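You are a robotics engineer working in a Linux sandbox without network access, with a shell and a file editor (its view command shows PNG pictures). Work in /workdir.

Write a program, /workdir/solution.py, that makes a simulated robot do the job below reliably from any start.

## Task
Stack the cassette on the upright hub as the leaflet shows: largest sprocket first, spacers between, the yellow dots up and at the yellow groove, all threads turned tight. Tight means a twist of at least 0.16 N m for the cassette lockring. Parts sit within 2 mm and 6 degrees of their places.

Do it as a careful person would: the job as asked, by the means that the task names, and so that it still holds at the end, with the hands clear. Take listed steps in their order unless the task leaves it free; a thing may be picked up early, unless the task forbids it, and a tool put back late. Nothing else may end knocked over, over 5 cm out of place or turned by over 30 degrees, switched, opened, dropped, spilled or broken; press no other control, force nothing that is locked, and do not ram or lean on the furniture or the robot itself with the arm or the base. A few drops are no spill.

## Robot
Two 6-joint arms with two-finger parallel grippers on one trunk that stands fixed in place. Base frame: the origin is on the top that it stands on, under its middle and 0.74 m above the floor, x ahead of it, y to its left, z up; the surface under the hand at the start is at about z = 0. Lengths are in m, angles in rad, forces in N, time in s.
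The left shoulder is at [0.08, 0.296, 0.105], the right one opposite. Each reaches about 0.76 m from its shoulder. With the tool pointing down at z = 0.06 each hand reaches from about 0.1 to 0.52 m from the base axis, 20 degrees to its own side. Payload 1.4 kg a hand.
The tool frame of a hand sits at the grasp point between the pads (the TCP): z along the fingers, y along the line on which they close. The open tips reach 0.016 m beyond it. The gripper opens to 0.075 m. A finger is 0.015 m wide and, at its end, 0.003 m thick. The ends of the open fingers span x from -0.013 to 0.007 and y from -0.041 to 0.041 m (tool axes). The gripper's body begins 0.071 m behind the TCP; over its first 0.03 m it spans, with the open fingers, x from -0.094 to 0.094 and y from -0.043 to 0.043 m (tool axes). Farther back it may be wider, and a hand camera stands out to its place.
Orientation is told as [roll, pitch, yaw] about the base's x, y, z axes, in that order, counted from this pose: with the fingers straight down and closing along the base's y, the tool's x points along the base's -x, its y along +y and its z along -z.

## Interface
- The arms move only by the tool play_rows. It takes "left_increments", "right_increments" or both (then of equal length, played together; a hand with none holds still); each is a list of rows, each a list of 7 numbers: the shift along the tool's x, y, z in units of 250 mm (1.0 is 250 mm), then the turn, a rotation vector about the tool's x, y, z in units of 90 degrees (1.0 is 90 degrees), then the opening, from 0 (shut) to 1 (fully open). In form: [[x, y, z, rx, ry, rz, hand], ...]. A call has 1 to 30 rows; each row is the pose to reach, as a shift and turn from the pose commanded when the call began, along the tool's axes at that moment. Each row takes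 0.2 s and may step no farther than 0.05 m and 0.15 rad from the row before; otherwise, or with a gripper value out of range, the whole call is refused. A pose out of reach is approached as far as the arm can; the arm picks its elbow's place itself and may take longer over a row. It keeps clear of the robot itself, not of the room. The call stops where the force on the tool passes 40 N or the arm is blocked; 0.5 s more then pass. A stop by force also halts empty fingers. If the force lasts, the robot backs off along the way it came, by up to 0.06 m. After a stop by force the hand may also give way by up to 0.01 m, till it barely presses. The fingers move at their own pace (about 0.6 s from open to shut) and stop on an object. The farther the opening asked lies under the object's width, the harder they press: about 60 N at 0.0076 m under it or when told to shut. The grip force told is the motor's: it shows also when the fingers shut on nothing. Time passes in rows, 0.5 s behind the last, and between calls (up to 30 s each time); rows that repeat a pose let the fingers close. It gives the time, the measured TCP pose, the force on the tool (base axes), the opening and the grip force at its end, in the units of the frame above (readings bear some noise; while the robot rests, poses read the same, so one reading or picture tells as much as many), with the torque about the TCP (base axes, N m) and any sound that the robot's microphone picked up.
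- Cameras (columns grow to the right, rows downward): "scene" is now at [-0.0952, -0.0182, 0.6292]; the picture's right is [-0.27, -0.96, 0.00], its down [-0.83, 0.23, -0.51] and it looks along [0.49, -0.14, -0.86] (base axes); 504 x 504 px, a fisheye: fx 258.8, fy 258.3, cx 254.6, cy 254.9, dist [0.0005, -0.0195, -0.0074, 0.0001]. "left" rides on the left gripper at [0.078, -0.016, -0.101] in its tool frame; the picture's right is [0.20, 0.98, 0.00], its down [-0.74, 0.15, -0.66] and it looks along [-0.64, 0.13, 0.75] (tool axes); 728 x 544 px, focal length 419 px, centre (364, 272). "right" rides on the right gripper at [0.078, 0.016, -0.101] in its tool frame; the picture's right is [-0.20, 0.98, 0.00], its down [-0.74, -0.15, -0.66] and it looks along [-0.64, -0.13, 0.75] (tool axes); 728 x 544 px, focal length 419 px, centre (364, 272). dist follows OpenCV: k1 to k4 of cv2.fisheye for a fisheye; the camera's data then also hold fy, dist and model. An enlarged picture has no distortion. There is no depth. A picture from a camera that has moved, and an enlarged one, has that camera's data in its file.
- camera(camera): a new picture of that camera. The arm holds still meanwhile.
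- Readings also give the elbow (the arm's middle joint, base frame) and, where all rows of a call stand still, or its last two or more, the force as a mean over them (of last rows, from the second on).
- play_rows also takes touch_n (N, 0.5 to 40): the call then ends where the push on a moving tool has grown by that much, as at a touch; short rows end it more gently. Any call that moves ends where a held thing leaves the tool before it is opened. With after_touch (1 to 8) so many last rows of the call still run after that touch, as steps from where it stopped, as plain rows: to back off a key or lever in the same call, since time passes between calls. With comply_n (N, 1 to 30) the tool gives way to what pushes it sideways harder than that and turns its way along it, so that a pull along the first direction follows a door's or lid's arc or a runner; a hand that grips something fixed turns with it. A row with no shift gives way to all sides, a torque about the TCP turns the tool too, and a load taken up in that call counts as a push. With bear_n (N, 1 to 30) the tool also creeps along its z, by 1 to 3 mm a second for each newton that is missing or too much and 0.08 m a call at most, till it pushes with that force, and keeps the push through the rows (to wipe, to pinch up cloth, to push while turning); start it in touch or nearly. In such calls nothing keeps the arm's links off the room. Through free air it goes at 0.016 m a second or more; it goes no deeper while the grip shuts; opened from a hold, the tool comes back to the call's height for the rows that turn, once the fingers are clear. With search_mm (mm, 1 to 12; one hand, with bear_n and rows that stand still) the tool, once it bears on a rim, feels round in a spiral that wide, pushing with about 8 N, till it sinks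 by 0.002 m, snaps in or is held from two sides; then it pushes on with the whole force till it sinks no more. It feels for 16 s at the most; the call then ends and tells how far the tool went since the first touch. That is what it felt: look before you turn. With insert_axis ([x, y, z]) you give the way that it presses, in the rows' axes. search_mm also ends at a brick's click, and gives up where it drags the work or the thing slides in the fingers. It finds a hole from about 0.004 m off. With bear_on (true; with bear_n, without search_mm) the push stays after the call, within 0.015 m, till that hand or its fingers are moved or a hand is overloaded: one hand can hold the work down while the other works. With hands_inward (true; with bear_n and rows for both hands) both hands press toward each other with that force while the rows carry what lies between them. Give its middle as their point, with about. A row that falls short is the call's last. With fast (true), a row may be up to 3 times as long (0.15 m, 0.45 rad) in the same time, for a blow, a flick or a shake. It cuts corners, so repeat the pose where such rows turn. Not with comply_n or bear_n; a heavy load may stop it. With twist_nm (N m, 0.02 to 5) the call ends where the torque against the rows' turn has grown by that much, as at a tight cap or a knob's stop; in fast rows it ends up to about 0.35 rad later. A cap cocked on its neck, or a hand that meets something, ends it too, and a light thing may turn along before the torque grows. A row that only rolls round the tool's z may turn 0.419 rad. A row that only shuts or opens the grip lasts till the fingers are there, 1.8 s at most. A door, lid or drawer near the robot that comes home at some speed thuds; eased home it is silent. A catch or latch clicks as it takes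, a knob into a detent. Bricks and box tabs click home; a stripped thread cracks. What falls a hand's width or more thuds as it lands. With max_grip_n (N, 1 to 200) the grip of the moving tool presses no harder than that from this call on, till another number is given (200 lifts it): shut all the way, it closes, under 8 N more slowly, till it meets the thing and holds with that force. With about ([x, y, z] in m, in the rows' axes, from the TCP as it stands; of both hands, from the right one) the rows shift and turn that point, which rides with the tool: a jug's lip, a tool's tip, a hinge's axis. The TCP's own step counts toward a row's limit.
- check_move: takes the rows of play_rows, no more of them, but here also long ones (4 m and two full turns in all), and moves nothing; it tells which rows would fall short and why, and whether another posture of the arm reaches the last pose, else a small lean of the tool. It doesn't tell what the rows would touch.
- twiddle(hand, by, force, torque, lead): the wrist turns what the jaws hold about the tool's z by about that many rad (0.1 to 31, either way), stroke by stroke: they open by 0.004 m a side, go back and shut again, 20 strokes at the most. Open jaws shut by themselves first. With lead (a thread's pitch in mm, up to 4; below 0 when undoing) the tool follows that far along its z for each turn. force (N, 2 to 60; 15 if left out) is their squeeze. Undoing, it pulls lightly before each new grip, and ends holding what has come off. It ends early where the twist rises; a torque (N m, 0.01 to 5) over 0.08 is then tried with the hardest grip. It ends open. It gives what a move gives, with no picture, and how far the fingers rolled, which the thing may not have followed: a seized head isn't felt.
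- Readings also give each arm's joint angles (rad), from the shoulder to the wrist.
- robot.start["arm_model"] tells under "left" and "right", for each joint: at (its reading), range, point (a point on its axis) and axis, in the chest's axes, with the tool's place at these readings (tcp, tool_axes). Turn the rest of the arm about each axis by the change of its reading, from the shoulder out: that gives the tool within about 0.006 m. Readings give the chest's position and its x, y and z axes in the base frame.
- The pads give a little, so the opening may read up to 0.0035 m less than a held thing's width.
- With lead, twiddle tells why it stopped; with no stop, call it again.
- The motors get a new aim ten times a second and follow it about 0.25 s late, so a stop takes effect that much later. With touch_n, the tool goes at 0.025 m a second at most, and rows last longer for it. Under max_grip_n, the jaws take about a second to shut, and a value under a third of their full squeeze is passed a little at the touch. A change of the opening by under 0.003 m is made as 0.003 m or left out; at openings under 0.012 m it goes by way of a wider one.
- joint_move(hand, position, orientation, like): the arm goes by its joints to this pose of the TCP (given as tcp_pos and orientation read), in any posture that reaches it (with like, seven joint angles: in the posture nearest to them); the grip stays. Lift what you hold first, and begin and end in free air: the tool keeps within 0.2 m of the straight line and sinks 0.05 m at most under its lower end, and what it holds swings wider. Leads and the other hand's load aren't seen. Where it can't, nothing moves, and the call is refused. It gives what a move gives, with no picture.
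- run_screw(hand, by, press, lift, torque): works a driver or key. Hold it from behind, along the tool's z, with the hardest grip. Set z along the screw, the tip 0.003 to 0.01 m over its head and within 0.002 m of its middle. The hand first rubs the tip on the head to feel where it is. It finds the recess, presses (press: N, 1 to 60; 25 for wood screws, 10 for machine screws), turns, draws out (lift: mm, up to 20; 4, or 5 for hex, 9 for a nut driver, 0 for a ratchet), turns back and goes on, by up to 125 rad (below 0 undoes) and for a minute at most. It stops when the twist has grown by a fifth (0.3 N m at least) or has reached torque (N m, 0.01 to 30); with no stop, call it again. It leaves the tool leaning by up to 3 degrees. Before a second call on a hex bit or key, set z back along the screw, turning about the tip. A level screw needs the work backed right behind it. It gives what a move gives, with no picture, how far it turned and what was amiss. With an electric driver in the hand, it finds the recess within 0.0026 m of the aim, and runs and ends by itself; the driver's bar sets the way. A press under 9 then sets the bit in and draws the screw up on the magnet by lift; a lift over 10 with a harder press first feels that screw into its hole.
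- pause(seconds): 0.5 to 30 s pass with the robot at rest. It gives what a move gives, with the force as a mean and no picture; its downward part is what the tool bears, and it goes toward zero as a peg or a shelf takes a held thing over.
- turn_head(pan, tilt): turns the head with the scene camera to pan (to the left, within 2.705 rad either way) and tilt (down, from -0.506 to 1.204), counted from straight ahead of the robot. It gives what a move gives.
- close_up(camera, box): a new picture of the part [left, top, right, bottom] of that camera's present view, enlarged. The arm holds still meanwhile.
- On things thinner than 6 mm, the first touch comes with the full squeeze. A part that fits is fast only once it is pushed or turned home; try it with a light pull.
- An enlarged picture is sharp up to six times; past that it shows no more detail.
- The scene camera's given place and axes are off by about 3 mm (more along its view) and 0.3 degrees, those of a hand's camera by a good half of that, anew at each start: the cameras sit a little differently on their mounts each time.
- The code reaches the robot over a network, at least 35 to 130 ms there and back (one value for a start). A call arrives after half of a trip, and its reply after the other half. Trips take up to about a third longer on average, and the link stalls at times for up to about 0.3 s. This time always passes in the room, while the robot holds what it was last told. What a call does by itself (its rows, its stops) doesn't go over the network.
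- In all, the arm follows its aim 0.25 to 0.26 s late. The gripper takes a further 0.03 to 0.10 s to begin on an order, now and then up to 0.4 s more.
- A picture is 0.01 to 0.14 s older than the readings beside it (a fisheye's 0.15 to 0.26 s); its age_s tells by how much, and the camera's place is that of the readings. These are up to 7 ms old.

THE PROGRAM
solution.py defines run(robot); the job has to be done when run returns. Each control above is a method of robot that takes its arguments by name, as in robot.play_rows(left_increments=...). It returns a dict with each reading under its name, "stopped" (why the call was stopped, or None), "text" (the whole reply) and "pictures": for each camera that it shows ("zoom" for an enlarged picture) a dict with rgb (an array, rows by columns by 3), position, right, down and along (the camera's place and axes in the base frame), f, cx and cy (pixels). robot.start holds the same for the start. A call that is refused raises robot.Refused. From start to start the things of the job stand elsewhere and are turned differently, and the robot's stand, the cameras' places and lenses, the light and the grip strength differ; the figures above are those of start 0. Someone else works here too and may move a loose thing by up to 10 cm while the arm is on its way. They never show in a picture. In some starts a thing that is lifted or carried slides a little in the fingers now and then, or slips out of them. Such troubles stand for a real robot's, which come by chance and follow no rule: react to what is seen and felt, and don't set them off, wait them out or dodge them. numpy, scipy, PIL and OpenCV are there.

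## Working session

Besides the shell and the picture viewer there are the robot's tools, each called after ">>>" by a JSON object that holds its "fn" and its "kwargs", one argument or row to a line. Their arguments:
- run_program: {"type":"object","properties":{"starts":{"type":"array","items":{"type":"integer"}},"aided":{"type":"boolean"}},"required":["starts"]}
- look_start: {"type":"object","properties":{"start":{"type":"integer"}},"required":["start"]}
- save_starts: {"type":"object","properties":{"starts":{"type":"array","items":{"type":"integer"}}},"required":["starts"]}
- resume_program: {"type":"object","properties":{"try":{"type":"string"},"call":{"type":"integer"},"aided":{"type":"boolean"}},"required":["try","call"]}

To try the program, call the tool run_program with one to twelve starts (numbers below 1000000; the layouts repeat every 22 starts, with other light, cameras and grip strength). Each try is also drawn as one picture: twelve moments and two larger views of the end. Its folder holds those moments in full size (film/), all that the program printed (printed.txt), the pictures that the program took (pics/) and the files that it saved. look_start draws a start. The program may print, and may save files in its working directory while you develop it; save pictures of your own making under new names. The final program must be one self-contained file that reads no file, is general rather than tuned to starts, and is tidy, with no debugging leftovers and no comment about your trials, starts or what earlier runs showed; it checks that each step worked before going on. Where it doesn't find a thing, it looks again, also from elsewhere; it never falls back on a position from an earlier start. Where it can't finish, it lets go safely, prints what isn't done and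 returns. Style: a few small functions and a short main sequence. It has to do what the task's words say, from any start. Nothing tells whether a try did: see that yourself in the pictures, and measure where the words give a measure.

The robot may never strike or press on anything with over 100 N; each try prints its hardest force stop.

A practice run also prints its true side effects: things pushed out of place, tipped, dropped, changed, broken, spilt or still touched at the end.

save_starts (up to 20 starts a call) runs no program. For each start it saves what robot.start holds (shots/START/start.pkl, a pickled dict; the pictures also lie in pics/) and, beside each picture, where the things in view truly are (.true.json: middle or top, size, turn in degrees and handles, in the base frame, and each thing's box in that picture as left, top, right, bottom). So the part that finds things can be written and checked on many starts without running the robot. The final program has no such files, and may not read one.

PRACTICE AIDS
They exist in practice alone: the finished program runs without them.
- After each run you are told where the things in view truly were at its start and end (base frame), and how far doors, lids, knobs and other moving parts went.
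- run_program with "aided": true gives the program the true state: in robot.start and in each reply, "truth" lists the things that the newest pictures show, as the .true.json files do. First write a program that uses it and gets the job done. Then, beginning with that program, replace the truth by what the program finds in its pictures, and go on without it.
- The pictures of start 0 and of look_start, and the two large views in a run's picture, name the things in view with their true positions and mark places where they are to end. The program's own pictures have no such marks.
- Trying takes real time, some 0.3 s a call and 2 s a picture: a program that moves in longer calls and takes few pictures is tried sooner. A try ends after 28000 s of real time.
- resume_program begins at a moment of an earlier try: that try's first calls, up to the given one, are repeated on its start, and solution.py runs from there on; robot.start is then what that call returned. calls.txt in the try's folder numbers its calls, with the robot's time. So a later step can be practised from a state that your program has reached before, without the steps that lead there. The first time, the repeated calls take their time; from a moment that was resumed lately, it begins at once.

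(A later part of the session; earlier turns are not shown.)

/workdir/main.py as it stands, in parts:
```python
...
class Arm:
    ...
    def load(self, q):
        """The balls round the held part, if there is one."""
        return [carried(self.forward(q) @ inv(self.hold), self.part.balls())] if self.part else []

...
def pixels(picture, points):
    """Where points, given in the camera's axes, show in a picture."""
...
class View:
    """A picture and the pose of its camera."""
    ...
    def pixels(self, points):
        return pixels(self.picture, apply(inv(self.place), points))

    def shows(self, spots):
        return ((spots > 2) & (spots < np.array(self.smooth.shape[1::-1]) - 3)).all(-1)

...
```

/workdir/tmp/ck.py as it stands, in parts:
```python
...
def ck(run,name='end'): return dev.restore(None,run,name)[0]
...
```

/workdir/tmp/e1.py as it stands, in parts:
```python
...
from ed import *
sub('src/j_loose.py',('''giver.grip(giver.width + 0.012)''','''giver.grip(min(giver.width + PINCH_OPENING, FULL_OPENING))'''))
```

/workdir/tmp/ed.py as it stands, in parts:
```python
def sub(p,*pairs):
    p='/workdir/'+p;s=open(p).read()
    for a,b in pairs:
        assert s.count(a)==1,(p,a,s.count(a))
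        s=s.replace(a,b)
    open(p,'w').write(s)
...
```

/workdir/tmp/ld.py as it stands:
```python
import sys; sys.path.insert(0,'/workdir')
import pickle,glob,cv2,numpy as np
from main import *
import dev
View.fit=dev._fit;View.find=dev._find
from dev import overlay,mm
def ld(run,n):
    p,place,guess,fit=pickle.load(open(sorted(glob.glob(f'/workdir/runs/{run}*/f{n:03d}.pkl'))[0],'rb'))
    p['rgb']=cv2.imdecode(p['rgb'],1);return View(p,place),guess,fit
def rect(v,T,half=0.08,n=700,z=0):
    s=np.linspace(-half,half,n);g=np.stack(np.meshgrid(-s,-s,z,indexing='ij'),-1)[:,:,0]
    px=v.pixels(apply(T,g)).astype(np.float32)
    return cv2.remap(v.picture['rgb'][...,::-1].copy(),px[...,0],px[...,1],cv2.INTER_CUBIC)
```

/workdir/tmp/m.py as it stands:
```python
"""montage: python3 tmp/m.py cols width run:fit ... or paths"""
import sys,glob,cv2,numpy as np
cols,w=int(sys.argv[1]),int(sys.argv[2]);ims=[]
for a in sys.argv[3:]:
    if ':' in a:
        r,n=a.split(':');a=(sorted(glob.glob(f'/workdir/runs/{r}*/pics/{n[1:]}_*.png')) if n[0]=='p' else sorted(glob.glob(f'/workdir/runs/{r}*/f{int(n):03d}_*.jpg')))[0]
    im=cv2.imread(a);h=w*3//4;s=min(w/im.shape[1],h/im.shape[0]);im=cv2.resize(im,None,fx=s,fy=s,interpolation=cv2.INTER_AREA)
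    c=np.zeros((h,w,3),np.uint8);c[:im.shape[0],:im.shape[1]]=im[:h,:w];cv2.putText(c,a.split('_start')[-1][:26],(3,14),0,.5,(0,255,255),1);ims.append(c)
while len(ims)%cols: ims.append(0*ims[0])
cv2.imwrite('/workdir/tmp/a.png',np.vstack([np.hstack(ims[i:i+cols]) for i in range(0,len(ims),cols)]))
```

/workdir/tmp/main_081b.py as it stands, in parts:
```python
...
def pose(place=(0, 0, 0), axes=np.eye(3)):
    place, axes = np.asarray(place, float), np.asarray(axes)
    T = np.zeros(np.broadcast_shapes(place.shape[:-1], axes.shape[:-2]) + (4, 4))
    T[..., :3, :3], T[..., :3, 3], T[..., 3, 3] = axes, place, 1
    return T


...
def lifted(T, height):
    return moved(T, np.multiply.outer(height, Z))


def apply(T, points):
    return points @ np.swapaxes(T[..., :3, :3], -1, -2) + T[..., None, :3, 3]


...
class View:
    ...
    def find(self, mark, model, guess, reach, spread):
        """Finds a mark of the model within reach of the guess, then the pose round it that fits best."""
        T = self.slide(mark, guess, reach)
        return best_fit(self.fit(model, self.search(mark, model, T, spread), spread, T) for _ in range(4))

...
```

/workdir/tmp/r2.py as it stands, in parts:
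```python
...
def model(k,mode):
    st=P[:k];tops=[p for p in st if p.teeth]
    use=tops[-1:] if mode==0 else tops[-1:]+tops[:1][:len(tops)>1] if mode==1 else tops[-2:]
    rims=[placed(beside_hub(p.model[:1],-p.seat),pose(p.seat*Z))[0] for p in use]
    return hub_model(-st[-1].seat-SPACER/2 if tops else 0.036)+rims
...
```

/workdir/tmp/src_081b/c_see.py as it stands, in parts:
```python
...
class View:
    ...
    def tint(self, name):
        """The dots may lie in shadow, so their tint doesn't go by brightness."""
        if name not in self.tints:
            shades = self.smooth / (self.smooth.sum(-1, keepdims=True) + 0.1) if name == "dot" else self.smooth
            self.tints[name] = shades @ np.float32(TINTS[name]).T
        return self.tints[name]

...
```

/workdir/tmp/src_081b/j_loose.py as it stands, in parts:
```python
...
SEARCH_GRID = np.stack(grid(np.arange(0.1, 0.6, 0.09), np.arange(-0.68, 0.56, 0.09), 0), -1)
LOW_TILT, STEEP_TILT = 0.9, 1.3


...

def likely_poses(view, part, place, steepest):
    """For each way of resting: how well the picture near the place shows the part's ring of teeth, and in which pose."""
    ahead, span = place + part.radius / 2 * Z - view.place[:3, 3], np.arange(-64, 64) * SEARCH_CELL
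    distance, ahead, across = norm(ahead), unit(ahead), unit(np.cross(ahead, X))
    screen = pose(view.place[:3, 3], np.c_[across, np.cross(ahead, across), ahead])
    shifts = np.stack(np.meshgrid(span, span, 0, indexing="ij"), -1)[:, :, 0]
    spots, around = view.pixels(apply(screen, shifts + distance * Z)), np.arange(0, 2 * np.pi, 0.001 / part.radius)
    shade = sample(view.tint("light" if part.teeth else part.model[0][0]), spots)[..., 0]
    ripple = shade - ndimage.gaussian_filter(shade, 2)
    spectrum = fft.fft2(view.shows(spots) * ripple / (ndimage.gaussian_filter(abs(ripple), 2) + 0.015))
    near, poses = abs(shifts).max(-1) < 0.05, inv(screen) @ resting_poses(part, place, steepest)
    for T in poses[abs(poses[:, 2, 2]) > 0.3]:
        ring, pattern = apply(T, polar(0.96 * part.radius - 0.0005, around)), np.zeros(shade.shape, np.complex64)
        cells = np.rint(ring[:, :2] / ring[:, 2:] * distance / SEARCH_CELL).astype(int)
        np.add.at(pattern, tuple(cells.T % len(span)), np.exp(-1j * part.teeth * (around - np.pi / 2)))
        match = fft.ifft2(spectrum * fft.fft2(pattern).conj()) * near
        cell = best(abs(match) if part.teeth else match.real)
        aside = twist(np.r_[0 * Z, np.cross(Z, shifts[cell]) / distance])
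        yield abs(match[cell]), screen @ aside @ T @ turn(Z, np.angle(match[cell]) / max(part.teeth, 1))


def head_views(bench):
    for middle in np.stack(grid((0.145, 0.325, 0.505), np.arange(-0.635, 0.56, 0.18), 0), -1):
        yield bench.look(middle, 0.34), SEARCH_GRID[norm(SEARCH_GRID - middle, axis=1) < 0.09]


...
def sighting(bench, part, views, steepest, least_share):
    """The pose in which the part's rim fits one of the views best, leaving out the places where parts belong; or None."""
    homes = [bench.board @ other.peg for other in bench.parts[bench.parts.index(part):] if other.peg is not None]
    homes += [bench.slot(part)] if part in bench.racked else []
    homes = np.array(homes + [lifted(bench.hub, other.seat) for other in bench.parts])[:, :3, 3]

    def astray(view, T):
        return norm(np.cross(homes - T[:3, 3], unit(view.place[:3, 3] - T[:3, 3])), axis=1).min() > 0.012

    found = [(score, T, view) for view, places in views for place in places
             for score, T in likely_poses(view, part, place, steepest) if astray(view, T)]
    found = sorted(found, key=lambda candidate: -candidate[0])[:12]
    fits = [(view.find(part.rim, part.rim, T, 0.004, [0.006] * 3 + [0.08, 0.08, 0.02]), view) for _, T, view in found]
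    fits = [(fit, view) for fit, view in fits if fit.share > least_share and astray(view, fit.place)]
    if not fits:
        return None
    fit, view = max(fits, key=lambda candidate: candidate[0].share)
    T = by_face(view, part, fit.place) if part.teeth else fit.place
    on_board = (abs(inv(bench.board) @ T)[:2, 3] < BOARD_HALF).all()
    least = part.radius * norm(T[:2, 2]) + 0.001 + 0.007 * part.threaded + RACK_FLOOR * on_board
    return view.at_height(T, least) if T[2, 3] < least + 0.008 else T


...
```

View /workdir/tmp/a.png

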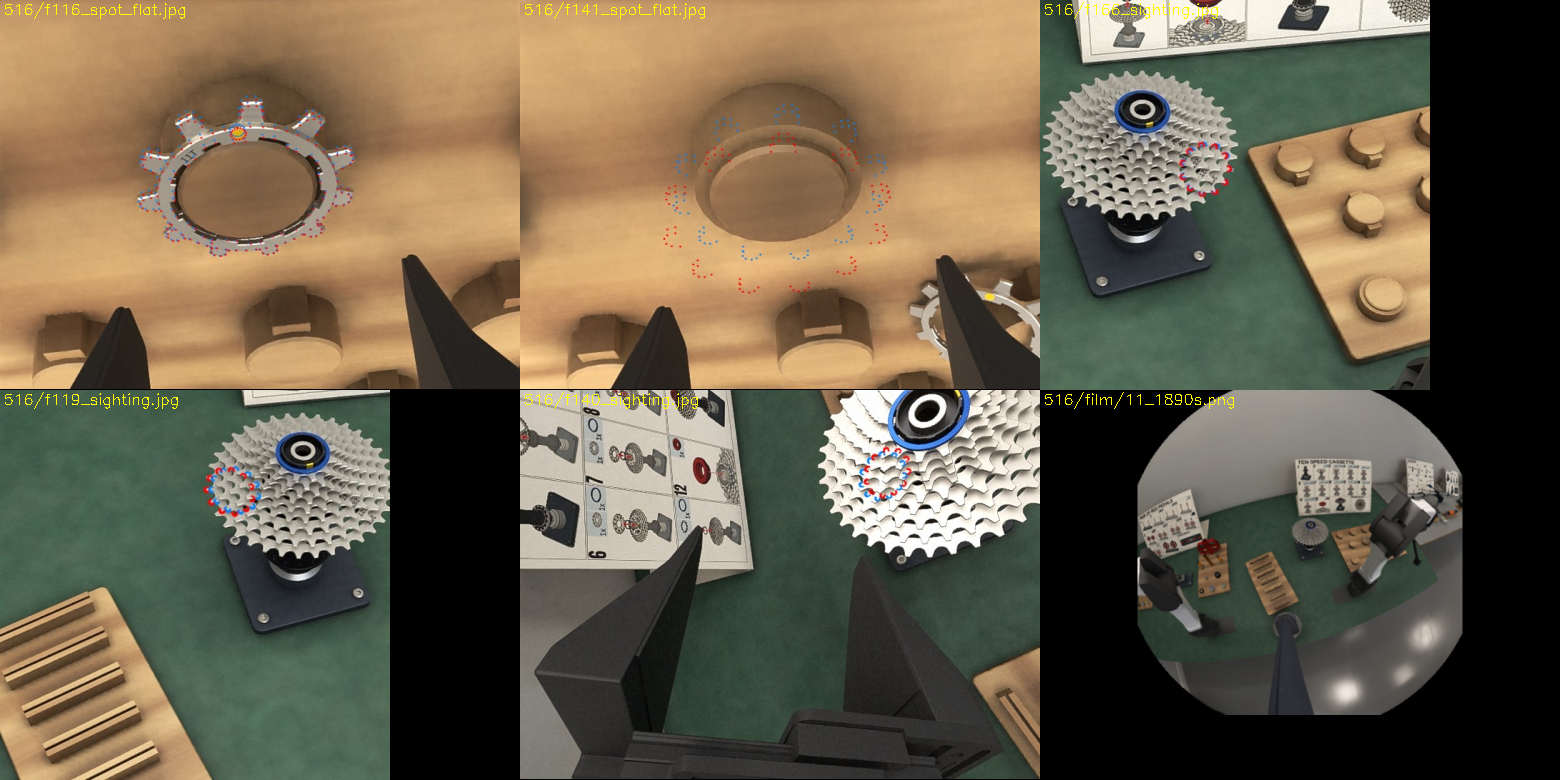

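```bash
cd /workdir && cat tmp/ck.py; python3 - <<'E'
import glob,json,numpy as np,sys
sys.path.insert(0,'/workdir')
import main
from main import *
from PIL import Image
for n in list(range(736,757))+list(range(778,799)):
    p=json.load(open(f'runs/081_start516/pics/{n}_zoom.json'));p['rgb']=np.array(Image.open(f'runs/081_start516/pics/{n}_zoom.png'))
    if n==736: print(p.keys())
    v=View(p);s=v.pixels(np.array([[.252,-.471,.025]]))
    if v.shows(s)[0]: print(n,s.round())
E
grep -A6 "LOOSE (array(\[543\|LOOSE (array(\[540" runs/081_start519/log.txt | cut -c1-200 | grep -v sighting | head -24
```

```text
import sys; sys.path.insert(0,'/workdir');sys.path.insert(0,'/workdir/tmp')
from ld import *
import dev,time
dev.note=lambda *a:None
def ck(run,name='end'): return dev.restore(None,run,name)[0]
def why(arm,q,width=None,near=()):
    plate=Solid(pose(arm.base*(1,1,0)),[.034,.093,.049]);q=np.array([q]);width=width or max(arm.width,arm.opening)
    upper,fore,camera,grip=arm.balls(q,width,arm.error);hand,fingers=grip[:,:-14],grip[:,-14:]
    load=carried(arm.forward(q)@inv(arm.hold),arm.part.balls() if arm.part and not near else np.zeros((0,4)))
    parts=dict(upper=upper,fore=fore,cam=camera,hand=hand,fing=fingers);out={'play':0.005+0.15*np.minimum(q-LOW,HIGH-q).min()}
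    if load.shape[1]: parts['load']=load
    other=arm.other.body(arm.other.error)
    for k,b in parts.items():
        for n,s in arm.obstacles():
            if not (k=='fing' and n in near): out[f'{k}/{n}']=min(out.get(f'{k}/{n}',9),s.gap(b)[0])
        if not near: out[k+'/other']=gap_between(b,other)[0]-0.015
    upper,fore,camera,grip=arm.balls(q,width,0*arm.error);parts.update(upper=upper,fore=fore,cam=camera,hand=grip[:,:-14],fing=grip[:,-14:])
    for k,b in parts.items():
        if k in('hand','fing','load'): out[k+'/foot']=plate.gap(b)[0]-.011;out[k+'/upper']=gap_between(b,upper)[0]-.011
        out[k+'/pole']=TRUNK.gap(b)[0]
    out['cam/foot']=plate.gap(camera)[0]-.002;out['cam/upper']=gap_between(camera,upper)[0]-.002
    return round(float(arm.room(q,width,near)[0])*1000,1),[(k,round(float(v)*1000,1)) for k,v in sorted(out.items(),key=lambda kv:kv[1])[:4]]
dict_keys(['position', 'right', 'down', 'along', 'f', 'cx', 'cy', 'age_s', 'rgb'])
737 [[174. 118.]]
738 [[397.  43.]]
743 [[ 96. 369.]]
744 [[302. 315.]]
779 [[174. 118.]]
780 [[397.  43.]]
785 [[ 96. 369.]]
786 [[302. 315.]]
[122 222s 443r] LOOSE (array([540.,  42.,   7.]), 4) dot True None
[122 222s 443r] CHECKPOINT l122 call 122
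[122 222s 444r] plan the 36 tooth sprocket left lean 30 head 150 turn 0 0.5
[125 254s 462r] f031 spot_flat share 0.54 off [-0.1  1.1 -2.4] [-0.  -0.4 -1. ] at [540.1  41.5   4.3]
[125 254s 462r] f032 spot_flat share 0.54 off [-0. -0. -0.] [ 0. -0. -0.] at [540.1  41.5   4.3]
[133 264s 474r]   ?? trouble ('the fingers have missed the 36 tooth sprocket',) ['grip_edges', 'fetch_flat', 'pick_up']
--
[163 283s 588r] LOOSE (array([543.,  42.,   1.]), 0) dot True None
[163 283s 588r] CHECKPOINT l163 call 163
[163 283s 588r] plan the 36 tooth sprocket right lean 40 head -150 turn 0 0.3
[165 322s 609r]   !! play_rows stopped in row 30 (right hand): the arm was blocked (hand on something outside); the commanded pose is now the measured one []
[165 322s 609r]   ?? trouble ('the right arm was held up',) ['follow', 'travel', 'hover_over', 'fetch_flat', 'pick_up']
[170 338s 624r]   !! ["right hand out of reach, approached as far as the arm can: row 18 (row 18: the arm can't take that pose from this posture; short by 0.015 m and 0.122 rad)"]
[171 338s 624r]   ?? trouble ('the right arm was held up',) ['follow', 'travel', 'park', 'survey', 'start_over']
--
[210 396s 758r] LOOSE (array([543.,  42.,   1.]), 0) dot True None
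[210 396s 758r] CHECKPOINT l210 call 210
[210 396s 759r] plan the 36 tooth sprocket right lean 40 head -150 turn 0 0.2
[213 434s 780r] f057 spot_flat share 0.47 off [-0.4 -0.1  0.1] [-0.4  0.6  0. ] at [543.7  42.1   1.5]
[213 434s 781r] f058 <genexpr> share 0.47 off [-0.4 -0.1  0.1] [-0.4  0.6  0. ] at [543.7  42.1   1.5]
[213 434s 783r] f059 <genexpr> share 0.29 off [-4.3 -2.  -2.8] [-14.5   2.2   0. ] at [547.2  44.1  -1.9]
[213 434s 784r] f060 <genexpr> share 0.18 off [-16.1   7.3  13.2] [ -7.1 -12.7  -8.9] at [555.2  44.9  19.8]
```

```bash
cd /workdir && python3 tmp/m.py 3 520 runs/081_start516/pics/744_zoom.png runs/081_start516/pics/786_zoom.png runs/081_start519/film.png 081_start519:31 081_start519:57 $(ls runs/081_start522/f*sighting.jpg | tail -12 | head -1); ls runs/081_start519/film; grep sighting runs/081_start522/log.txt | tail -12 | cut -c1-120 | head -4
```

```text
00_0s.png
01_43s.png
02_74s.png
03_117s.png
04_151s.png
05_220s.png
06_281s.png
07_396s.png
08_474s.png
09_647s.png
10_764s.png
11_827s.png
[519 702s 1504r] f213 sighting share 0.74 off [ 0.3  2.2 11.6] [-3.1  5.5 -0. ] at [ 260.4 -583.2   12.6]
[519 702s 1504r] f214 sighting share 0.8 off [-2.5  0.2  7.6] [ 3.9 -3.2 -0. ] at [ 261.4 -584.8   10.6]
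[519 702s 1505r] f215 sighting share 0.75 off [-2.4  3.3 14.4] [-5.7 -4.3 -0. ] at [ 260.1 -582.7   13. ]
[519 702s 1505r] f216 sighting share 0.65 off [ 5.4  6.9 10.2] [-11.6  10.    0. ] at [ 259.3 -581.2   14.5]
```

View /workdir/tmp/a.png

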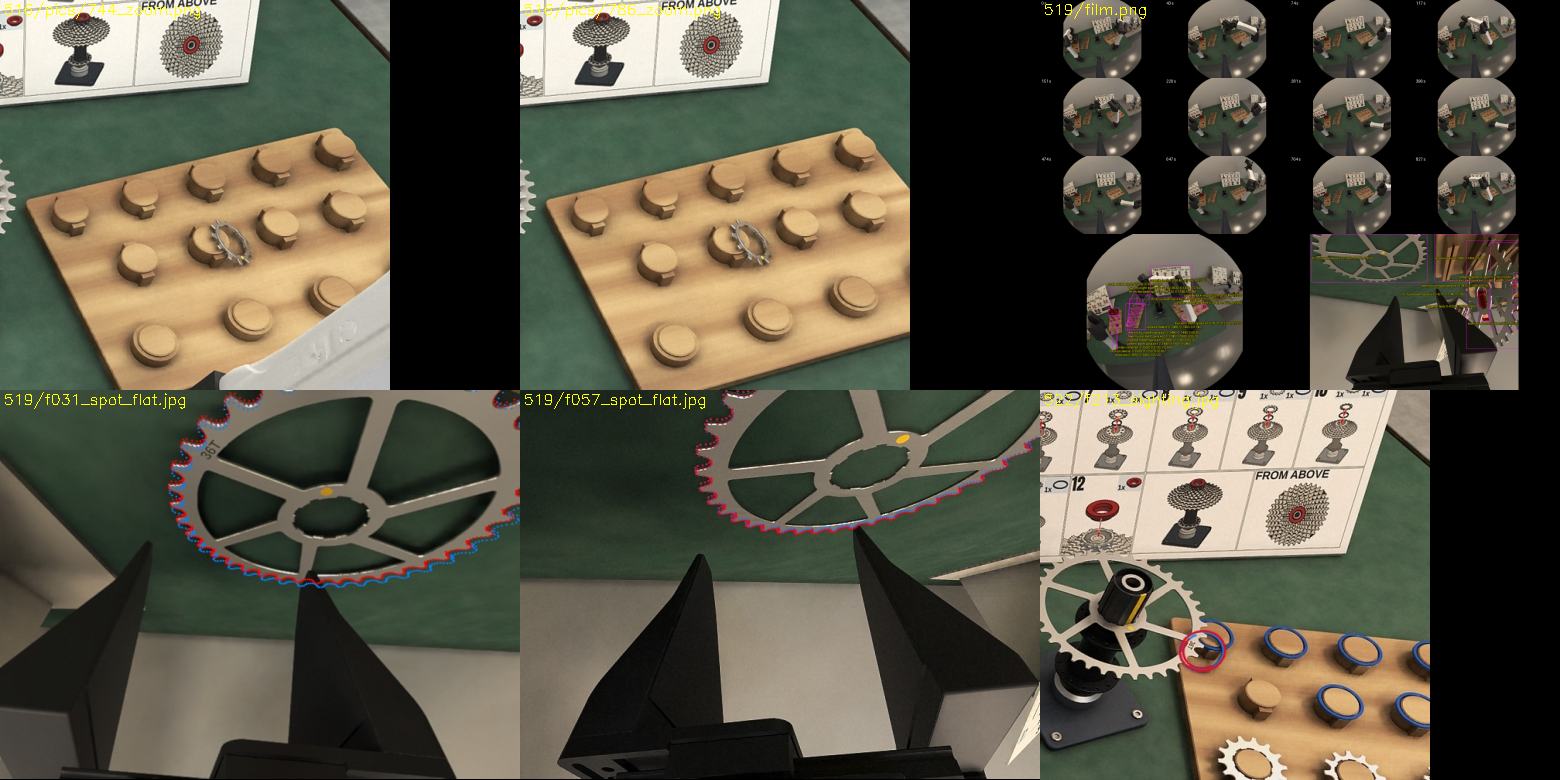

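```bash
cd /workdir && cat src/d_models.py | sed -n 1,215p; ls -t tmp/*.py | head -12
```

```text
# ---------------------------------------------------------------- the things' shapes
# A model lists (tint, edges); edges(eye) gives points, directions and normals that point away from the tint.

TEETH = (36, 32, 28, 24, 21, 18, 16, 14, 12, 11)
PLATE, SPACER, COLLAR = 0.0016, 0.00235, 0.0018
SHOULDER, HUB_HEIGHT = -0.0376, 0.162
SLOT_PITCH, RACK_FLOOR = 0.0383, 0.012
RACK_HALF, RAILS_HALF, BOARD_HALF = (0.13, 0.065), (0.125, 0.037), (0.115, 0.175)
# Places on the board, from its middle: x points from the sprockets' row to the spacers.
SPROCKET_PEGS = {14: (-0.071, 0.132, 0.025), 12: (-0.071, 0.042, 0.025), 11: (-0.071, -0.043, 0.025)}
LOCKRING_PEG = (-0.071, -0.128, 0.028)
SPACER_PEGS = [(0.011, 0.108 - 0.072 * i, 0.0272) for i in range(4)] + [(0.081, 0.144 - 0.072 * i, 0.0272) for i in range(5)]


def tip_radius(teeth):
    return 0.00635 / np.sin(np.pi / teeth) + 0.0019


def polar(radius, angle):
    return np.stack([radius * np.cos(angle), radius * np.sin(angle), 0 * angle], -1)


def circle(radius, count, inward=False):
    out = polar(1, np.arange(count) * 2 * np.pi / count)
    return radius * out, -out if inward else out


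def polygon(corners):
    points, along, _ = lines([(a, b, Z) for a, b in zip(corners, np.roll(corners, -1, 0))], 0.0015)(None)
    return points, np.cross(along, Z)


def toothed_rim(teeth):
    tip, corners = tip_radius(teeth), []
    for angle in np.pi / 2 + np.arange(teeth) * 2 * np.pi / teeth:
        corners += [*apply(turn(Z, angle), np.array([(tip, -0.00165, 0), (tip, 0.00165, 0)]))]
        gullet = (tip - 0.0019) * X + polar(0.00395, np.radians(np.linspace(242, 118, 7)))
        corners += [*apply(turn(Z, angle + np.pi / teeth), gullet)]
    return polygon(corners)


def splined_bore():
    angles = np.radians(np.add.outer(40 * np.arange(9), (-4, 4, 16, 24))).ravel()
    return polar(np.tile((0.0165, 0.0165, 0.0176, 0.0176), 9), angles), polar(-1, angles)


def lines(segments, step=0.001):
    rows = []
    for a, b, out in np.array(segments, float).reshape(-1, 3, 3):
        count = max(1, int(norm(b - a) / step))
        rows += [(a + (b - a) * (i + 0.5) / count, unit(b - a), out) for i in range(count)]
    edges = tuple(np.array(rows).reshape(-1, 3, 3).swapaxes(0, 1))
    return lambda eye: edges


def wall(loop, top, bottom, hide=False):
    """The outline of an upright wall along a loop; with hide, only where it faces away from the eye."""
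    points, out = loop

    def edges(eye):
        facing = ((eye - points) * out).sum(1) > 0
        heights = np.where(facing == (eye[2] > top), bottom, top)
        keep = ~(facing & hide)
        return (points + np.outer(heights, Z))[keep], np.cross(Z, out)[keep], out[keep]
    return edges


def plate(loop, half):
    """The edges of a plate's face, and those of its other face where they show."""
    points, out = loop

    def edges(eye):
        facing, face = ((eye - points) * out).sum(1) > 0, np.sign(eye[2]) * half * Z
        normals = np.r_[out, out[facing]]
        return np.r_[points + face, points[facing] - face], np.cross(Z, normals), normals
    return edges


def bevelled(loop, height, bevel):
    points, out = loop

    def edges(eye):
        beyond = ((eye - points) * out).sum(1) < height - eye[2]
        return points + height * Z - bevel * np.where(beyond[:, None], out, Z), np.cross(Z, out), out
    return edges


def placed(model, T):
    def move(edges):
        def moved_edges(eye):
            points, along, out = edges(apply(inv(T), eye[None])[0])
            return apply(T, points), along @ T[:3, :3].T, out @ T[:3, :3].T
        return moved_edges
    return [(name, move(edges)) for name, edges in model]


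def beside_hub(model, top):
    """Without the edges that the hub hides, which stands that far out of the part."""
    def trimmed(edges):
        def shown_edges(eye):
            points, along, out = edges(eye)
            sight = points[:, None] + (eye - points)[:, None] * np.linspace(0.2, 1, 5)[:, None] * top / eye[2]
            keep = norm(sight[..., :2], axis=-1).min(1) > 0.0178
            return points[keep], along[keep], out[keep]
        return shown_edges
    return [(name, trimmed(edges)) for name, edges in model] if top > 0.002 else model


def sprocket_model(teeth, up=np.zeros(3)):
    """x points to the yellow dot, z out of the dot's face. Standing in the rack, only the side that is up shows."""
    def shown(points, out, outside=0.0):
        keep = (points @ up > -0.01) & (norm(points, axis=1) > outside)
        return points[keep], out[keep]

    if teeth == 11:
        edges = [plate(shown(*toothed_rim(teeth), 0.021), PLATE / 2), wall(splined_bore(), COLLAR, COLLAR),
                 wall(circle(0.0203, 50), COLLAR, COLLAR)]
    else:
        edges = [plate(shown(*loop), PLATE / 2) for loop in (toothed_rim(teeth), splined_bore())]
    return [("any", outline) for outline in edges] + dot_model(teeth)


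def dot_place(teeth):
    return pose({11: (0.0187, 0, COLLAR), 12: (0.0193, 0, PLATE / 2)}.get(teeth, (0.0205, 0, PLATE / 2)))


def dot_model(teeth):
    return placed([("dot", wall(circle({11: 0.0015, 12: 0.0017}.get(teeth, 0.00225), 16), 0, 0))], dot_place(teeth))


def spacer_model():
    return [("blue", wall(circle(0.0205, 90), SPACER / 2, -SPACER / 2)),
            ("blue", wall(circle(0.0178, 70, True), SPACER / 2, -SPACER / 2, True))]


def lockring_model():
    """Its frame lies in the middle of its knurled head."""
    knurl = polygon(polar(np.tile((0.02, 0.0192), 48), np.arange(96) * np.pi / 48))
    return [("red", wall(knurl, 0.002, -0.002)), ("red", wall(circle(0.0115, 60, True), 0.0017, -0.002, True))]


def cap_model():
    """The hub's frame lies in the middle of its top, with x toward the yellow groove."""
    return [("light", bevelled(circle(0.00955, 60), -0.001, 0.00047)),
            ("light", bevelled(circle(0.00595, 40, True), -0.001, 0.00047))]


def hub_model(bare=0.036):
    """The hub's top and that much of its splines."""
    def flanks(eye):
        out = polar(1, np.arctan2(eye[1], eye[0]) + np.arccos(0.01722 / norm(eye[:2])) * np.array([1, -1]))
        return lines([(0.01722 * u - 0.004 * Z, 0.01722 * u - min(bare, 0.02) * Z, u) for u in out])(eye)

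    def rim(eye):
        points, along, out = wall(circle(0.01497, 80, True), 0, 0)(eye)
        far = ((eye - points) * out).sum(1) > 0
        return points[far], along[far], out[far]

    def groove(eye):
        sides = [s for s in (1, -1) if s * eye[1] < 0.4 * norm(eye[:2])]
        return lines([((0.01605, s * 0.00262, -0.001), (0.01605, s * 0.00262, 0.002 - bare), s * Y) for s in sides])(eye)

    return cap_model() + [("light", rim)] + [("yellow", groove), ("any", flanks)] * (bare > 0.008)


def finger_model(width):
    segments = []
    for s in (1, -1):
        y = s * width / 2
        segments += [((0.006, y + s * 0.00276, 0.013), (0.006, y + s * 0.0058, -0.004), s * Y),
                     ((-0.00537, y, 0.0149), (-0.01793, y, 0.001), Z - X), ((0.002, y, 0.01492), (-0.006, y, 0.01492), Z)]
        segments += [((0.006, y + s * 0.0003, 0.0142), (0.006, y + s * 0.0024, 0.0142), Z)] * 3
    return [("dark", lines(segments, 0.0007))]


class Part:
    """A sprocket, a spacer or the lockring.

    seat is the height of its middle in the hub's frame once it is stacked, peg its place on the board (the large
    sprockets have none), loose its pose if it has gone astray, and span the width of a grip on its edges."""

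    def __init__(self, name, model, radius, seat, teeth=0, peg=None):
        self.name, self.model, self.radius, self.seat, self.teeth = name, model, radius, seat, teeth
        self.mark, self.rim = (dot_model(teeth), model[:1]) if teeth else (model, model)
        self.peg = None if peg is None else pose(peg) @ turn(Z, np.pi * (teeth > 0))
        self.span = radius - 0.017 if peg is None else 2 * radius
        self.threaded, self.rolled, self.misses = seat > 0, 0.0, 0
        self.taken, self.loose, self.dot_known = False, None, True

    def fits(self, width):
        """Whether fingers that read this width hold the part by its edges."""
        return abs(width + 0.0012 - self.span) < 0.003

    def disc(self, T):
        return Solid(T, [0, 0, PLATE / 2], self.radius)

    def balls(self):
        rings = np.arange(self.radius - 0.007, 0.01, -0.022)
        return np.array([(*point, 0.01) for r in rings for point in circle(r, int(r / 0.0035) + 2)[0]])


def cassette():
    """The parts in the order in which they go on the hub."""
    parts = []
    for i, teeth in enumerate(TEETH):
        bottom = SHOULDER + i * (PLATE + SPACER)
        if i:
            parts.append(Part(f"spacer {i}", spacer_model(), 0.0205, bottom - SPACER / 2, peg=SPACER_PEGS[i - 1]))
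        parts.append(Part(f"the {teeth} tooth sprocket", sprocket_model(teeth), tip_radius(teeth), bottom + PLATE / 2,
                          teeth, SPROCKET_PEGS.get(teeth)))
    return parts + [Part("the lockring", lockring_model(), 0.02, 0.004, peg=LOCKRING_PEG)]
tmp/main_081b.py
tmp/sol_drop.py
tmp/sol_mix.py
tmp/t_fp.py
tmp/t_sp.py
tmp/t_tumble.py
tmp/t_steep2.py
tmp/v_steep.py
tmp/main_081.py
tmp/ck.py
tmp/t476.py
tmp/v32.py
```

```bash
cd /workdir && cat tmp/t_fp.py tmp/t_tumble.py | head -70; python3 - <<'E'
import sys; sys.path.insert(0,'tmp')
from ed import *
sub('src/j_loose.py',
("""def likely_poses(view, part, place, steepest):
    \"\"\"For each way of resting: how well the picture near the place shows the part's ring of teeth, and in which pose.\"\"\"
""","""def beside_stack(bench, view, part, points):
    \"\"\"Which points the stacked sprockets don't hide, whose teeth would pass for those of the part.\"\"\"
    base, sight = bench.parts[0], points - view.place[:3, 3]
    way = (lifted(bench.hub, base.seat) - view.place)[:3, 3]
    return (norm(sight * way[2] / sight[..., 2:] - way, axis=-1) > base.radius + 0.004) | (part is base)


def likely_poses(bench, view, part, place, steepest):
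    \"\"\"For each way of resting: how well the picture near the place shows the part's ring of teeth, and in which pose.\"\"\"
"""),
("""    spots, around = view.pixels(apply(screen, shifts + distance * Z)), np.arange(0, 2 * np.pi, 0.001 / part.radius)
""","""    points, around = apply(screen, shifts + distance * Z), np.arange(0, 2 * np.pi, 0.001 / part.radius)
    spots = view.pixels(points)
"""),
("""    ripple = shade - ndimage.gaussian_filter(shade, 2)
    spectrum = fft.fft2(view.shows(spots) * ripple /""","""    ripple, open_to_view = shade - ndimage.gaussian_filter(shade, 2), view.shows(spots) & beside_stack(bench, view, part, points)
    spectrum = fft.fft2(open_to_view * ripple /"""),
("likely_poses(view, part, place, steepest) if","likely_poses(bench, view, part, place, steepest) if"))
E
python3 build.py; cat > tmp/t516.py <<'E'
from ck import *
import json
from PIL import Image
def pic(run,n):
    f=glob.glob(f'/workdir/runs/{run}*/pics/{n:03d}_*.json')[0];p=json.load(open(f));p['rgb']=np.array(Image.open(f[:-4]+'png'));return p
View.find=dev._find;View.fit=dev._fit
b=ck('081_start516');part=b.parts[18];part.loose=None
for first in (736,778):
  for steep in (0.9,1.3):
    it=iter(range(first,first+21));b.look=lambda *a:View(pic('081_start516',next(it)))
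    t=time.time();views=list(head_views(b))
    found=sorted([(s,T,v) for v,places in views for pl in places for s,T in likely_poses(b,v,part,pl,steep)],key=lambda c:-c[0])
    print(first,steep,round(time.time()-t,1),'s')
    for s,T,v in found[:12]:
        f=v.find(part.rim,part.rim,T,0.004,[0.006]*3+[0.08,0.08,0.02])
        print('  ',round(s),(f.place[:3,3]*1000).round(),round(np.degrees(np.arccos(f.place[2,2]))),round(f.share,2))
E
cd tmp && python3 t516.py
```

```text
from drops2 import *
import time
for run,call,teeth,c,tilt in CASES:
    b,head,hands=search(run,call);part=b.parts[2*TEETH.index(teeth)];c=np.array(c)
    for a in b.arms: a.barred=[]
    best_=None
    for v in hands[:3]:
        G=SEARCH_GRID[norm((SEARCH_GRID-c)[:,:2],axis=1)<0.13];t0=time.time()
        T=sighting(b,part,[(v,G)],STEEP_TILT,0.4)
        print(run[-3:],None if T is None else (((T[:3,3]-c)*1000).round(),round(np.degrees(np.arccos(T[2,2]))),tilt),round(time.time()-t0,1))
        if T is not None and norm(T[:3,3]-c)<0.02:
            part.loose=T;t0=time.time();p=plan_free_pinch(b,b.arms,part);print('   pinch',p and (p[0].hand,((T@p[1])[:3,3]-T[:3,3]).round(3),(T@p[1])[:3,2].round(2)),round(time.time()-t0,1));part.loose=None
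from drops import *
import time,main
_f=main.View.find;sh=[]
def ff(*a,**k):
    r=_f(*a,**k);sh.append(r.share);return r
main.View.find=ff
for k,(name,b,part,ex) in enumerate(cases()):
    if k%2!=int(sys.argv[1]): continue
    for x,q in zip(b.parts,cassette()): x.__dict__.update(q.__dict__)
    t0=time.time();c=np.array(ex['truth']['centre']);sh.clear()
    views=[(tile(ex,i),SEARCH_GRID[norm(SEARCH_GRID-m,axis=1)<0.105]) for i,m in enumerate(MID)]
    T=sighting(b,part,views,LOW_TILT,0.56)
    print(name,'share',round(max(sh),2),None if T is None else (((T[:3,3]-c)*1000).round(),round(np.degrees(np.arccos(T[2,2])))),ex['truth']['tilt'],round(time.time()-t0,1))
736 0.9 2.8 s
   70 [296.  70.  28.] 45 0.42
   69 [224.  16.  28.] 30 0.51
   68 [280.  20.   7.] 24 0.51
   68 [231.  13.  25.] 24 0.49
   67 [231.  15.  25.] 25 0.48
   66 [277.  33.   9.] 37 0.5
   66 [224.   8.  32.] 42 0.5
   66 [309.  22.  23.] 19 0.43
   66 [229.  13.  29.] 33 0.49
   66 [486. 514.  54.] 34 0.42
   66 [276.  16.  16.] 42 0.45
   66 [302.  64.  21.] 12 0.48
736 1.3 8.5 s
   73 [302.  64.  21.] 13 0.46
   71 [232.  13.  24.] 24 0.49
   71 [265.  68.  16.] 69 0.47
   70 [231.  13.  26.] 24 0.5
   70 [224.   8.  31.] 40 0.48
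   70 [264.  69.  18.] 71 0.46
   70 [224.  16.  28.] 29 0.53
   69 [ 270. -489.   -3.] 28 0.56
   69 [261.  65.  15.] 50 0.5
   68 [228.   7.  33.] 47 0.52
   68 [279.  21.   9.] 36 0.51
   68 [224.  19.  27.] 30 0.48
778 0.9 2.6 s
   70 [295.  71.  29.] 43 0.42
   69 [277.  36.   6.] 24 0.53
   69 [225.  16.  27.] 29 0.51
   68 [231.  13.  26.] 24 0.51
   67 [231.  15.  25.] 24 0.54
   67 [224.   8.  32.] 42 0.48
   66 [299.  68.  23.] 20 0.47
   66 [280.  19.   8.] 40 0.57
   66 [228.  14.  30.] 36 0.56
   66 [302.  64.  21.] 12 0.48
   66 [517. 536.  28.] 40 0.42
   66 [73. 10.  2.] 36 0.44
778 1.3 8.6 s
   73 [302.  64.  21.] 13 0.48
   71 [231.  13.  25.] 24 0.53
   71 [265.  69.  15.] 70 0.46
   71 [265.  69.  15.] 71 0.37
   70 [224.   8.  32.] 42 0.48
   70 [230.  12.  27.] 23 0.53
   69 [224.  16.  28.] 30 0.49
   69 [ 270. -489.   -3.] 28 0.56
   69 [229.   6.  32.] 50 0.48
   69 [262.  66.  14.] 54 0.46
   68 [261.  73.  13.] 69 0.46
   68 [280.  17.   9.] 36 0.46
```

```bash
cd /workdir && cat tmp/drops.py tmp/drops2.py | head -50; cat > tmp/t516b.py <<'E'
from ck import *
import json,main
from PIL import Image
def pic(run,n):
    f=glob.glob(f'/workdir/runs/{run}*/pics/{n:03d}_*.json')[0];p=json.load(open(f));p['rgb']=np.array(Image.open(f[:-4]+'png'));return p
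ims=[]
for p in (pic('081_start516',744),pic('081_start516',739),pic('081_start516',769),pic('081_start516',767)):
    s=View(p).smooth;g=1-(s.max(-1)-s.min(-1)+0.05)/(s.max(-1)+0.05)
    ims.append(np.vstack([cv2.resize(p['rgb'][...,::-1],(480,400)),cv2.resize(cv2.cvtColor((g*255).astype(np.uint8),cv2.COLOR_GRAY2BGR),(480,400))]))
cv2.imwrite('/workdir/tmp/a.png',np.hstack(ims))
E
cd tmp && python3 t516b.py
```

```text
import sys; sys.path.insert(0,'/workdir')
import main,pickle,glob
from main import *
np.set_printoptions(precision=2,suppress=True,linewidth=200)
def cases(pat='078_*/ck_d*.pkl'):
    for f in sorted(glob.glob('/workdir/runs/'+pat),key=lambda f:(f.split('/')[-2],-int(f[-6:-4]))):
        n,p,b,ex=pickle.load(open(f,'rb'))
        for x,q in zip(b.parts,cassette()): x.model,x.mark,x.rim=q.model,q.mark,q.rim
        part=next(x for x in b.parts if x.teeth==int(f[-6:-4]))
        yield f.split('start')[1].replace('/ck_d',' ')[:-4],b,part,ex
def tile(ex,i): p=ex['tiles'][i];return View(dict(p,rgb=cv2.imdecode(p['rgb'],1)))
MID=np.stack(grid((0.15,0.32,0.49),np.arange(-0.55,0.4,0.18),0.004),-1)
if __name__=='__main__':
    ims=[]
    for name,b,part,ex in cases():
        c=np.array(ex['truth']['centre']);v=tile(ex,norm(MID-c,axis=1).argmin());u=v.pixels(c[None])[0]
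        im=cv2.getRectSubPix(v.picture['rgb'],(360,360),tuple(map(float,u)))[...,::-1].copy();im=cv2.resize(im,(240,240),interpolation=cv2.INTER_AREA)
        cv2.putText(im,name,(3,14),0,.5,(0,255,255),1);ims.append(im);print(name,((c-ex['left'][:3,3])*1000).round(),v.picture['rgb'].shape)
    while len(ims)%6: ims.append(0*ims[0])
    cv2.imwrite('/workdir/tmp/a.png',np.vstack([np.hstack(ims[i:i+6]) for i in range(0,len(ims),6)]))
import sys; sys.path.insert(0,'/workdir')
import main,pickle,glob,json,re,ast
from main import *
np.set_printoptions(precision=2,suppress=True,linewidth=200)
def load(f):
    p=json.load(open(f));p['rgb']=cv2.imread(f[:-4]+'png')[...,::-1].copy();return p
def search(run,call):
    """bench, head views and hand views of the search that ended at that call"""
    d=f'/workdir/runs/{run}';n,p,b,ex=pickle.load(open(f'{d}/ck_l{call}.pkl','rb'))
    for x,q in zip(b.parts,cassette()): x.model,x.mark,x.rim=q.model,q.mark,q.rim
    calls=[(int(l.split()[0]),l.split()[3]) for l in open(f'{d}/calls.txt') if l.split()[3] in('camera','close_up')]
    fs=[f for f in sorted(glob.glob(f'{d}/pics/*.json'),key=lambda f:int(f.split('/')[-1].split('_')[0])) if 'true' not in f and '/000_' not in f]
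    assert len(fs)==len(calls),(len(fs),len(calls))
    seq=[(k,f) for (c,k),f in zip(calls,fs) if c<=call];hand=[]
    while seq[-1][0]=='camera': hand.insert(0,seq.pop()[1])
    head=[View(load(f)) for _,f in seq[-21:]];hands=[]
    for f in hand:
        p=load(f);arm=b.arms['right' in f];cam=camera_pose(p);nominal=inv(arm.mount)
        reading=cam@inv(camera_pose(arm.picture))@arm_read(arm,run)
        hands.append(View(p,arm.corrected(reading)@arm.mount))
    return b,head,hands
def arm_read(arm,run):
    s=arm.side;M=pose((0.078,-0.016*s,-0.101),arm.mount[:3,:3]);return camera_pose(arm.picture)@inv(M)
CASES=[('079_start463',98,36,[0.28,0.045,0.063],123),('079_start466',154,36,[0.384,-0.039,0.065],120),('079_start467',419,32,[0.414,0.091,0.042],142),('079_start470',95,36,[0.42,0.146,0.067],116),('079_start472',96,36,[0.33,0.03,0.051],138)]
if __name__=='__main__':
    rows=[]
    for run,call,teeth,c,tilt in CASES:
        b,head,hands=search(run,call);c=np.array(c);row=[]
        v=min(head,key=lambda v:norm(v.pixels(c[None])[0]-252))
        for v in [v]+hands+hands[:1]*(4-len(hands)):
```

View /workdir/tmp/a.png

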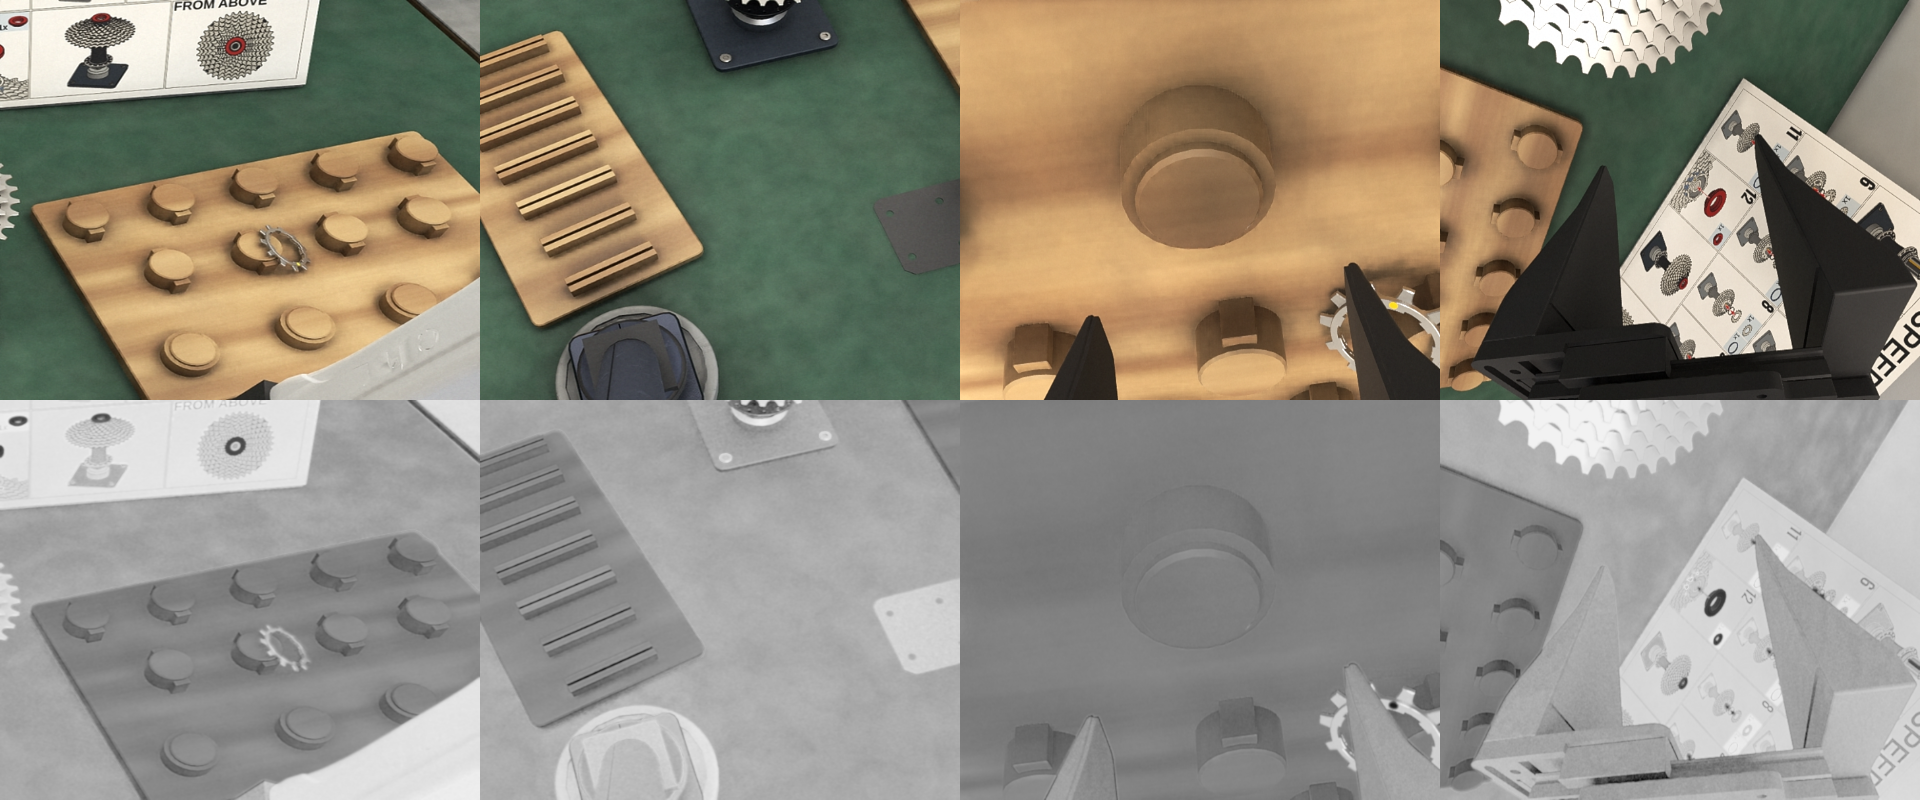

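```bash
cd /workdir && python3 - <<'E'
import sys; sys.path.insert(0,'tmp')
from ed import *
sub('src/c_see.py',
("""        \"\"\"The dots may lie in shadow, so their tint doesn't go by brightness.\"\"\"
        if name not in self.tints:
""","""        \"\"\"The dots may lie in shadow and steel may mirror anything, so their tints don't go by brightness.\"\"\"
        if name == "steel" and name not in self.tints:
            self.tints[name] = self.smooth.min(-1, keepdims=True) / (self.smooth.max(-1, keepdims=True) + 0.05)
        if name not in self.tints:
"""))
sub('src/j_loose.py',("""view.tint("light" if part.teeth else part.model[0][0])""","""view.tint(TINT if part.teeth else part.model[0][0])"""),("LOW_TILT, STEEP_TILT = 0.9, 1.3","LOW_TILT, STEEP_TILT = 0.9, 1.3\nTINT = 'steel'"))
E
python3 build.py; cat > tmp/t516.py <<'E'
from ck import *
import json,main
from PIL import Image
def pic(run,n):
    f=glob.glob(f'/workdir/runs/{run}*/pics/{n:03d}_*.json')[0];p=json.load(open(f));p['rgb']=np.array(Image.open(f[:-4]+'png'));return p
View.find=dev._find;View.fit=dev._fit
b=ck('081_start516');part=b.parts[18];part.loose=None
steel=[('steel',e) for n,e in part.rim];both=[('steel',e) for n,e in part.model[:2]]
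for first in (736,778):
  for steep in (0.9,):
    it=iter(range(first,first+21));b.look=lambda *a:View(pic('081_start516',next(it)))
    t=time.time();views=list(head_views(b))
    found=sorted([(s,T,v) for v,places in views for pl in places for s,T in likely_poses(b,v,part,pl,steep)],key=lambda c:-c[0])
    print(first,steep,round(time.time()-t,1),'s')
    for s,T,v in found[:16]:
        print('  ',round(s),end=' ')
        for m in (part.rim,steel,both):
            f=v.find(m,m,T,0.004,[0.006]*3+[0.08,0.08,0.02])
            print((f.place[:3,3]*1000).round(),round(np.degrees(np.arccos(f.place[2,2]))),round(f.share,2),end=' | ')
        print()
E
cd tmp && python3 t516.py
```

```text
736 0.9 3.0 s
   68 [78. 15.  5.] 47 0.38 | [75. 12. 10.] 39 0.28 | [77. 12.  6.] 41 0.27 | 
   65 [73. 10.  2.] 35 0.41 | [77.  9.  7.] 37 0.34 | [76. 12.  7.] 31 0.28 | 
   65 [ 77. -13.   7.] 41 0.38 | [80. -5.  9.] 45 0.3 | [78. -4. 12.] 42 0.29 | 
   64 [475. 349.   1.] 43 0.44 | [476. 353.   3.] 44 0.36 | [476. 353.   3.] 43 0.37 | 
   63 [76. 10. -7.] 10 0.42 | [78. 10. -1.] 10 0.22 | [78.  9. -1.] 10 0.22 | 
   63 [75.  7. -2.] 26 0.4 | [77.  7.  5.] 26 0.25 | [78. 10.  5.] 22 0.27 | 
   63 [ 78. -10.  -1.] 23 0.42 | [ 83. -17.   3.] 25 0.27 | [ 82. -16.   5.] 25 0.24 | 
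   62 [75.  8. -1.] 22 0.45 | [77.  8.  5.] 21 0.23 | [78.  9.  3.] 19 0.25 | 
   62 [ 76. -10.   6.] 46 0.4 | [79. -7.  9.] 46 0.2 | [79. -6. 10.] 39 0.21 | 
   61 [76. -8.  5.] 41 0.36 | [80. -8.  7.] 38 0.26 | [80. -8.  7.] 40 0.24 | 
   61 [72. 11.  6.] 39 0.39 | [75. 15.  9.] 41 0.36 | [76. 16.  7.] 45 0.33 | 
   60 [76.  5. -3.] 16 0.47 | [77.  9.  2.] 17 0.26 | [78.  9.  1.] 19 0.25 | 
   60 [ 78. -17.   3.] 18 0.4 | [ 82. -10.   3.] 18 0.26 | [82. -9.  2.] 19 0.24 | 
   60 [275.  18.   6.] 30 0.41 | [272.  11.  11.] 34 0.27 | [273.  12.   9.] 32 0.23 | 
   59 [76. -2. -0.] 29 0.44 | [80.  3.  2.] 27 0.22 | [81. -2.  4.] 27 0.21 | 
   59 [ 77. -18.   4.] 23 0.36 | [81. -9.  4.] 19 0.21 | [81. -7.  4.] 21 0.24 | 
778 0.9 2.9 s
   68 [78. 13.  5.] 45 0.38 | [78. 11.  7.] 44 0.26 | [77. 11.  8.] 43 0.25 | 
   65 [73. 10.  2.] 35 0.41 | [76. 11.  7.] 34 0.27 | [76. 10.  6.] 37 0.28 | 
   64 [478. 356.   2.] 41 0.32 | [476. 354.   3.] 44 0.36 | [476. 354.   3.] 44 0.3 | 
   63 [  89. -324.   10.] 30 0.26 | [  89. -324.   11.] 29 0.28 | [  89. -324.   12.] 29 0.27 | 
   62 [79. 14.  3.] 42 0.38 | [75. 17.  6.] 40 0.35 | [76. 18.  4.] 38 0.26 | 
   62 [ 78. -10.  -1.] 25 0.38 | [ 82. -12.   4.] 23 0.28 | [81. -7.  2.] 25 0.28 | 
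   62 [275.  18.   6.] 37 0.39 | [273.  10.  10.] 32 0.24 | [271.  14.  10.] 35 0.25 | 
   62 [275.  17.   5.] 29 0.43 | [272.  15.  10.] 33 0.28 | [273.  11.  10.] 34 0.22 | 
   62 [ 79. -12.  10.] 57 0.37 | [80. -8. 13.] 47 0.29 | [80. -8. 12.] 47 0.26 | 
   61 [ 81. -14.   6.] 42 0.34 | [79. -9.  9.] 33 0.21 | [79. -8.  9.] 34 0.18 | 
   61 [  86. -327.   11.] 34 0.29 | [  88. -323.   12.] 33 0.22 | [  88. -323.   12.] 34 0.2 | 
   61 [72. 13.  1.] 38 0.4 | [76.  9.  7.] 30 0.29 | [76.  9.  6.] 34 0.25 | 
   61 [ 76. -10.   6.] 42 0.36 | [80. -9. 10.] 44 0.34 | [80. -8. 10.] 45 0.28 | 
   61 [ 79. -15.   2.] 28 0.31 | [ 84. -18.   4.] 23 0.19 | [ 84. -16.   4.] 28 0.22 | 
   61 [270.  21.  10.] 39 0.38 | [271.  15.  12.] 39 0.28 | [271.  11.  12.] 38 0.27 | 
   61 [74.  9. -1.] 23 0.39 | [77.  9.  5.] 23 0.29 | [78.  9.  4.] 25 0.25 | 
```

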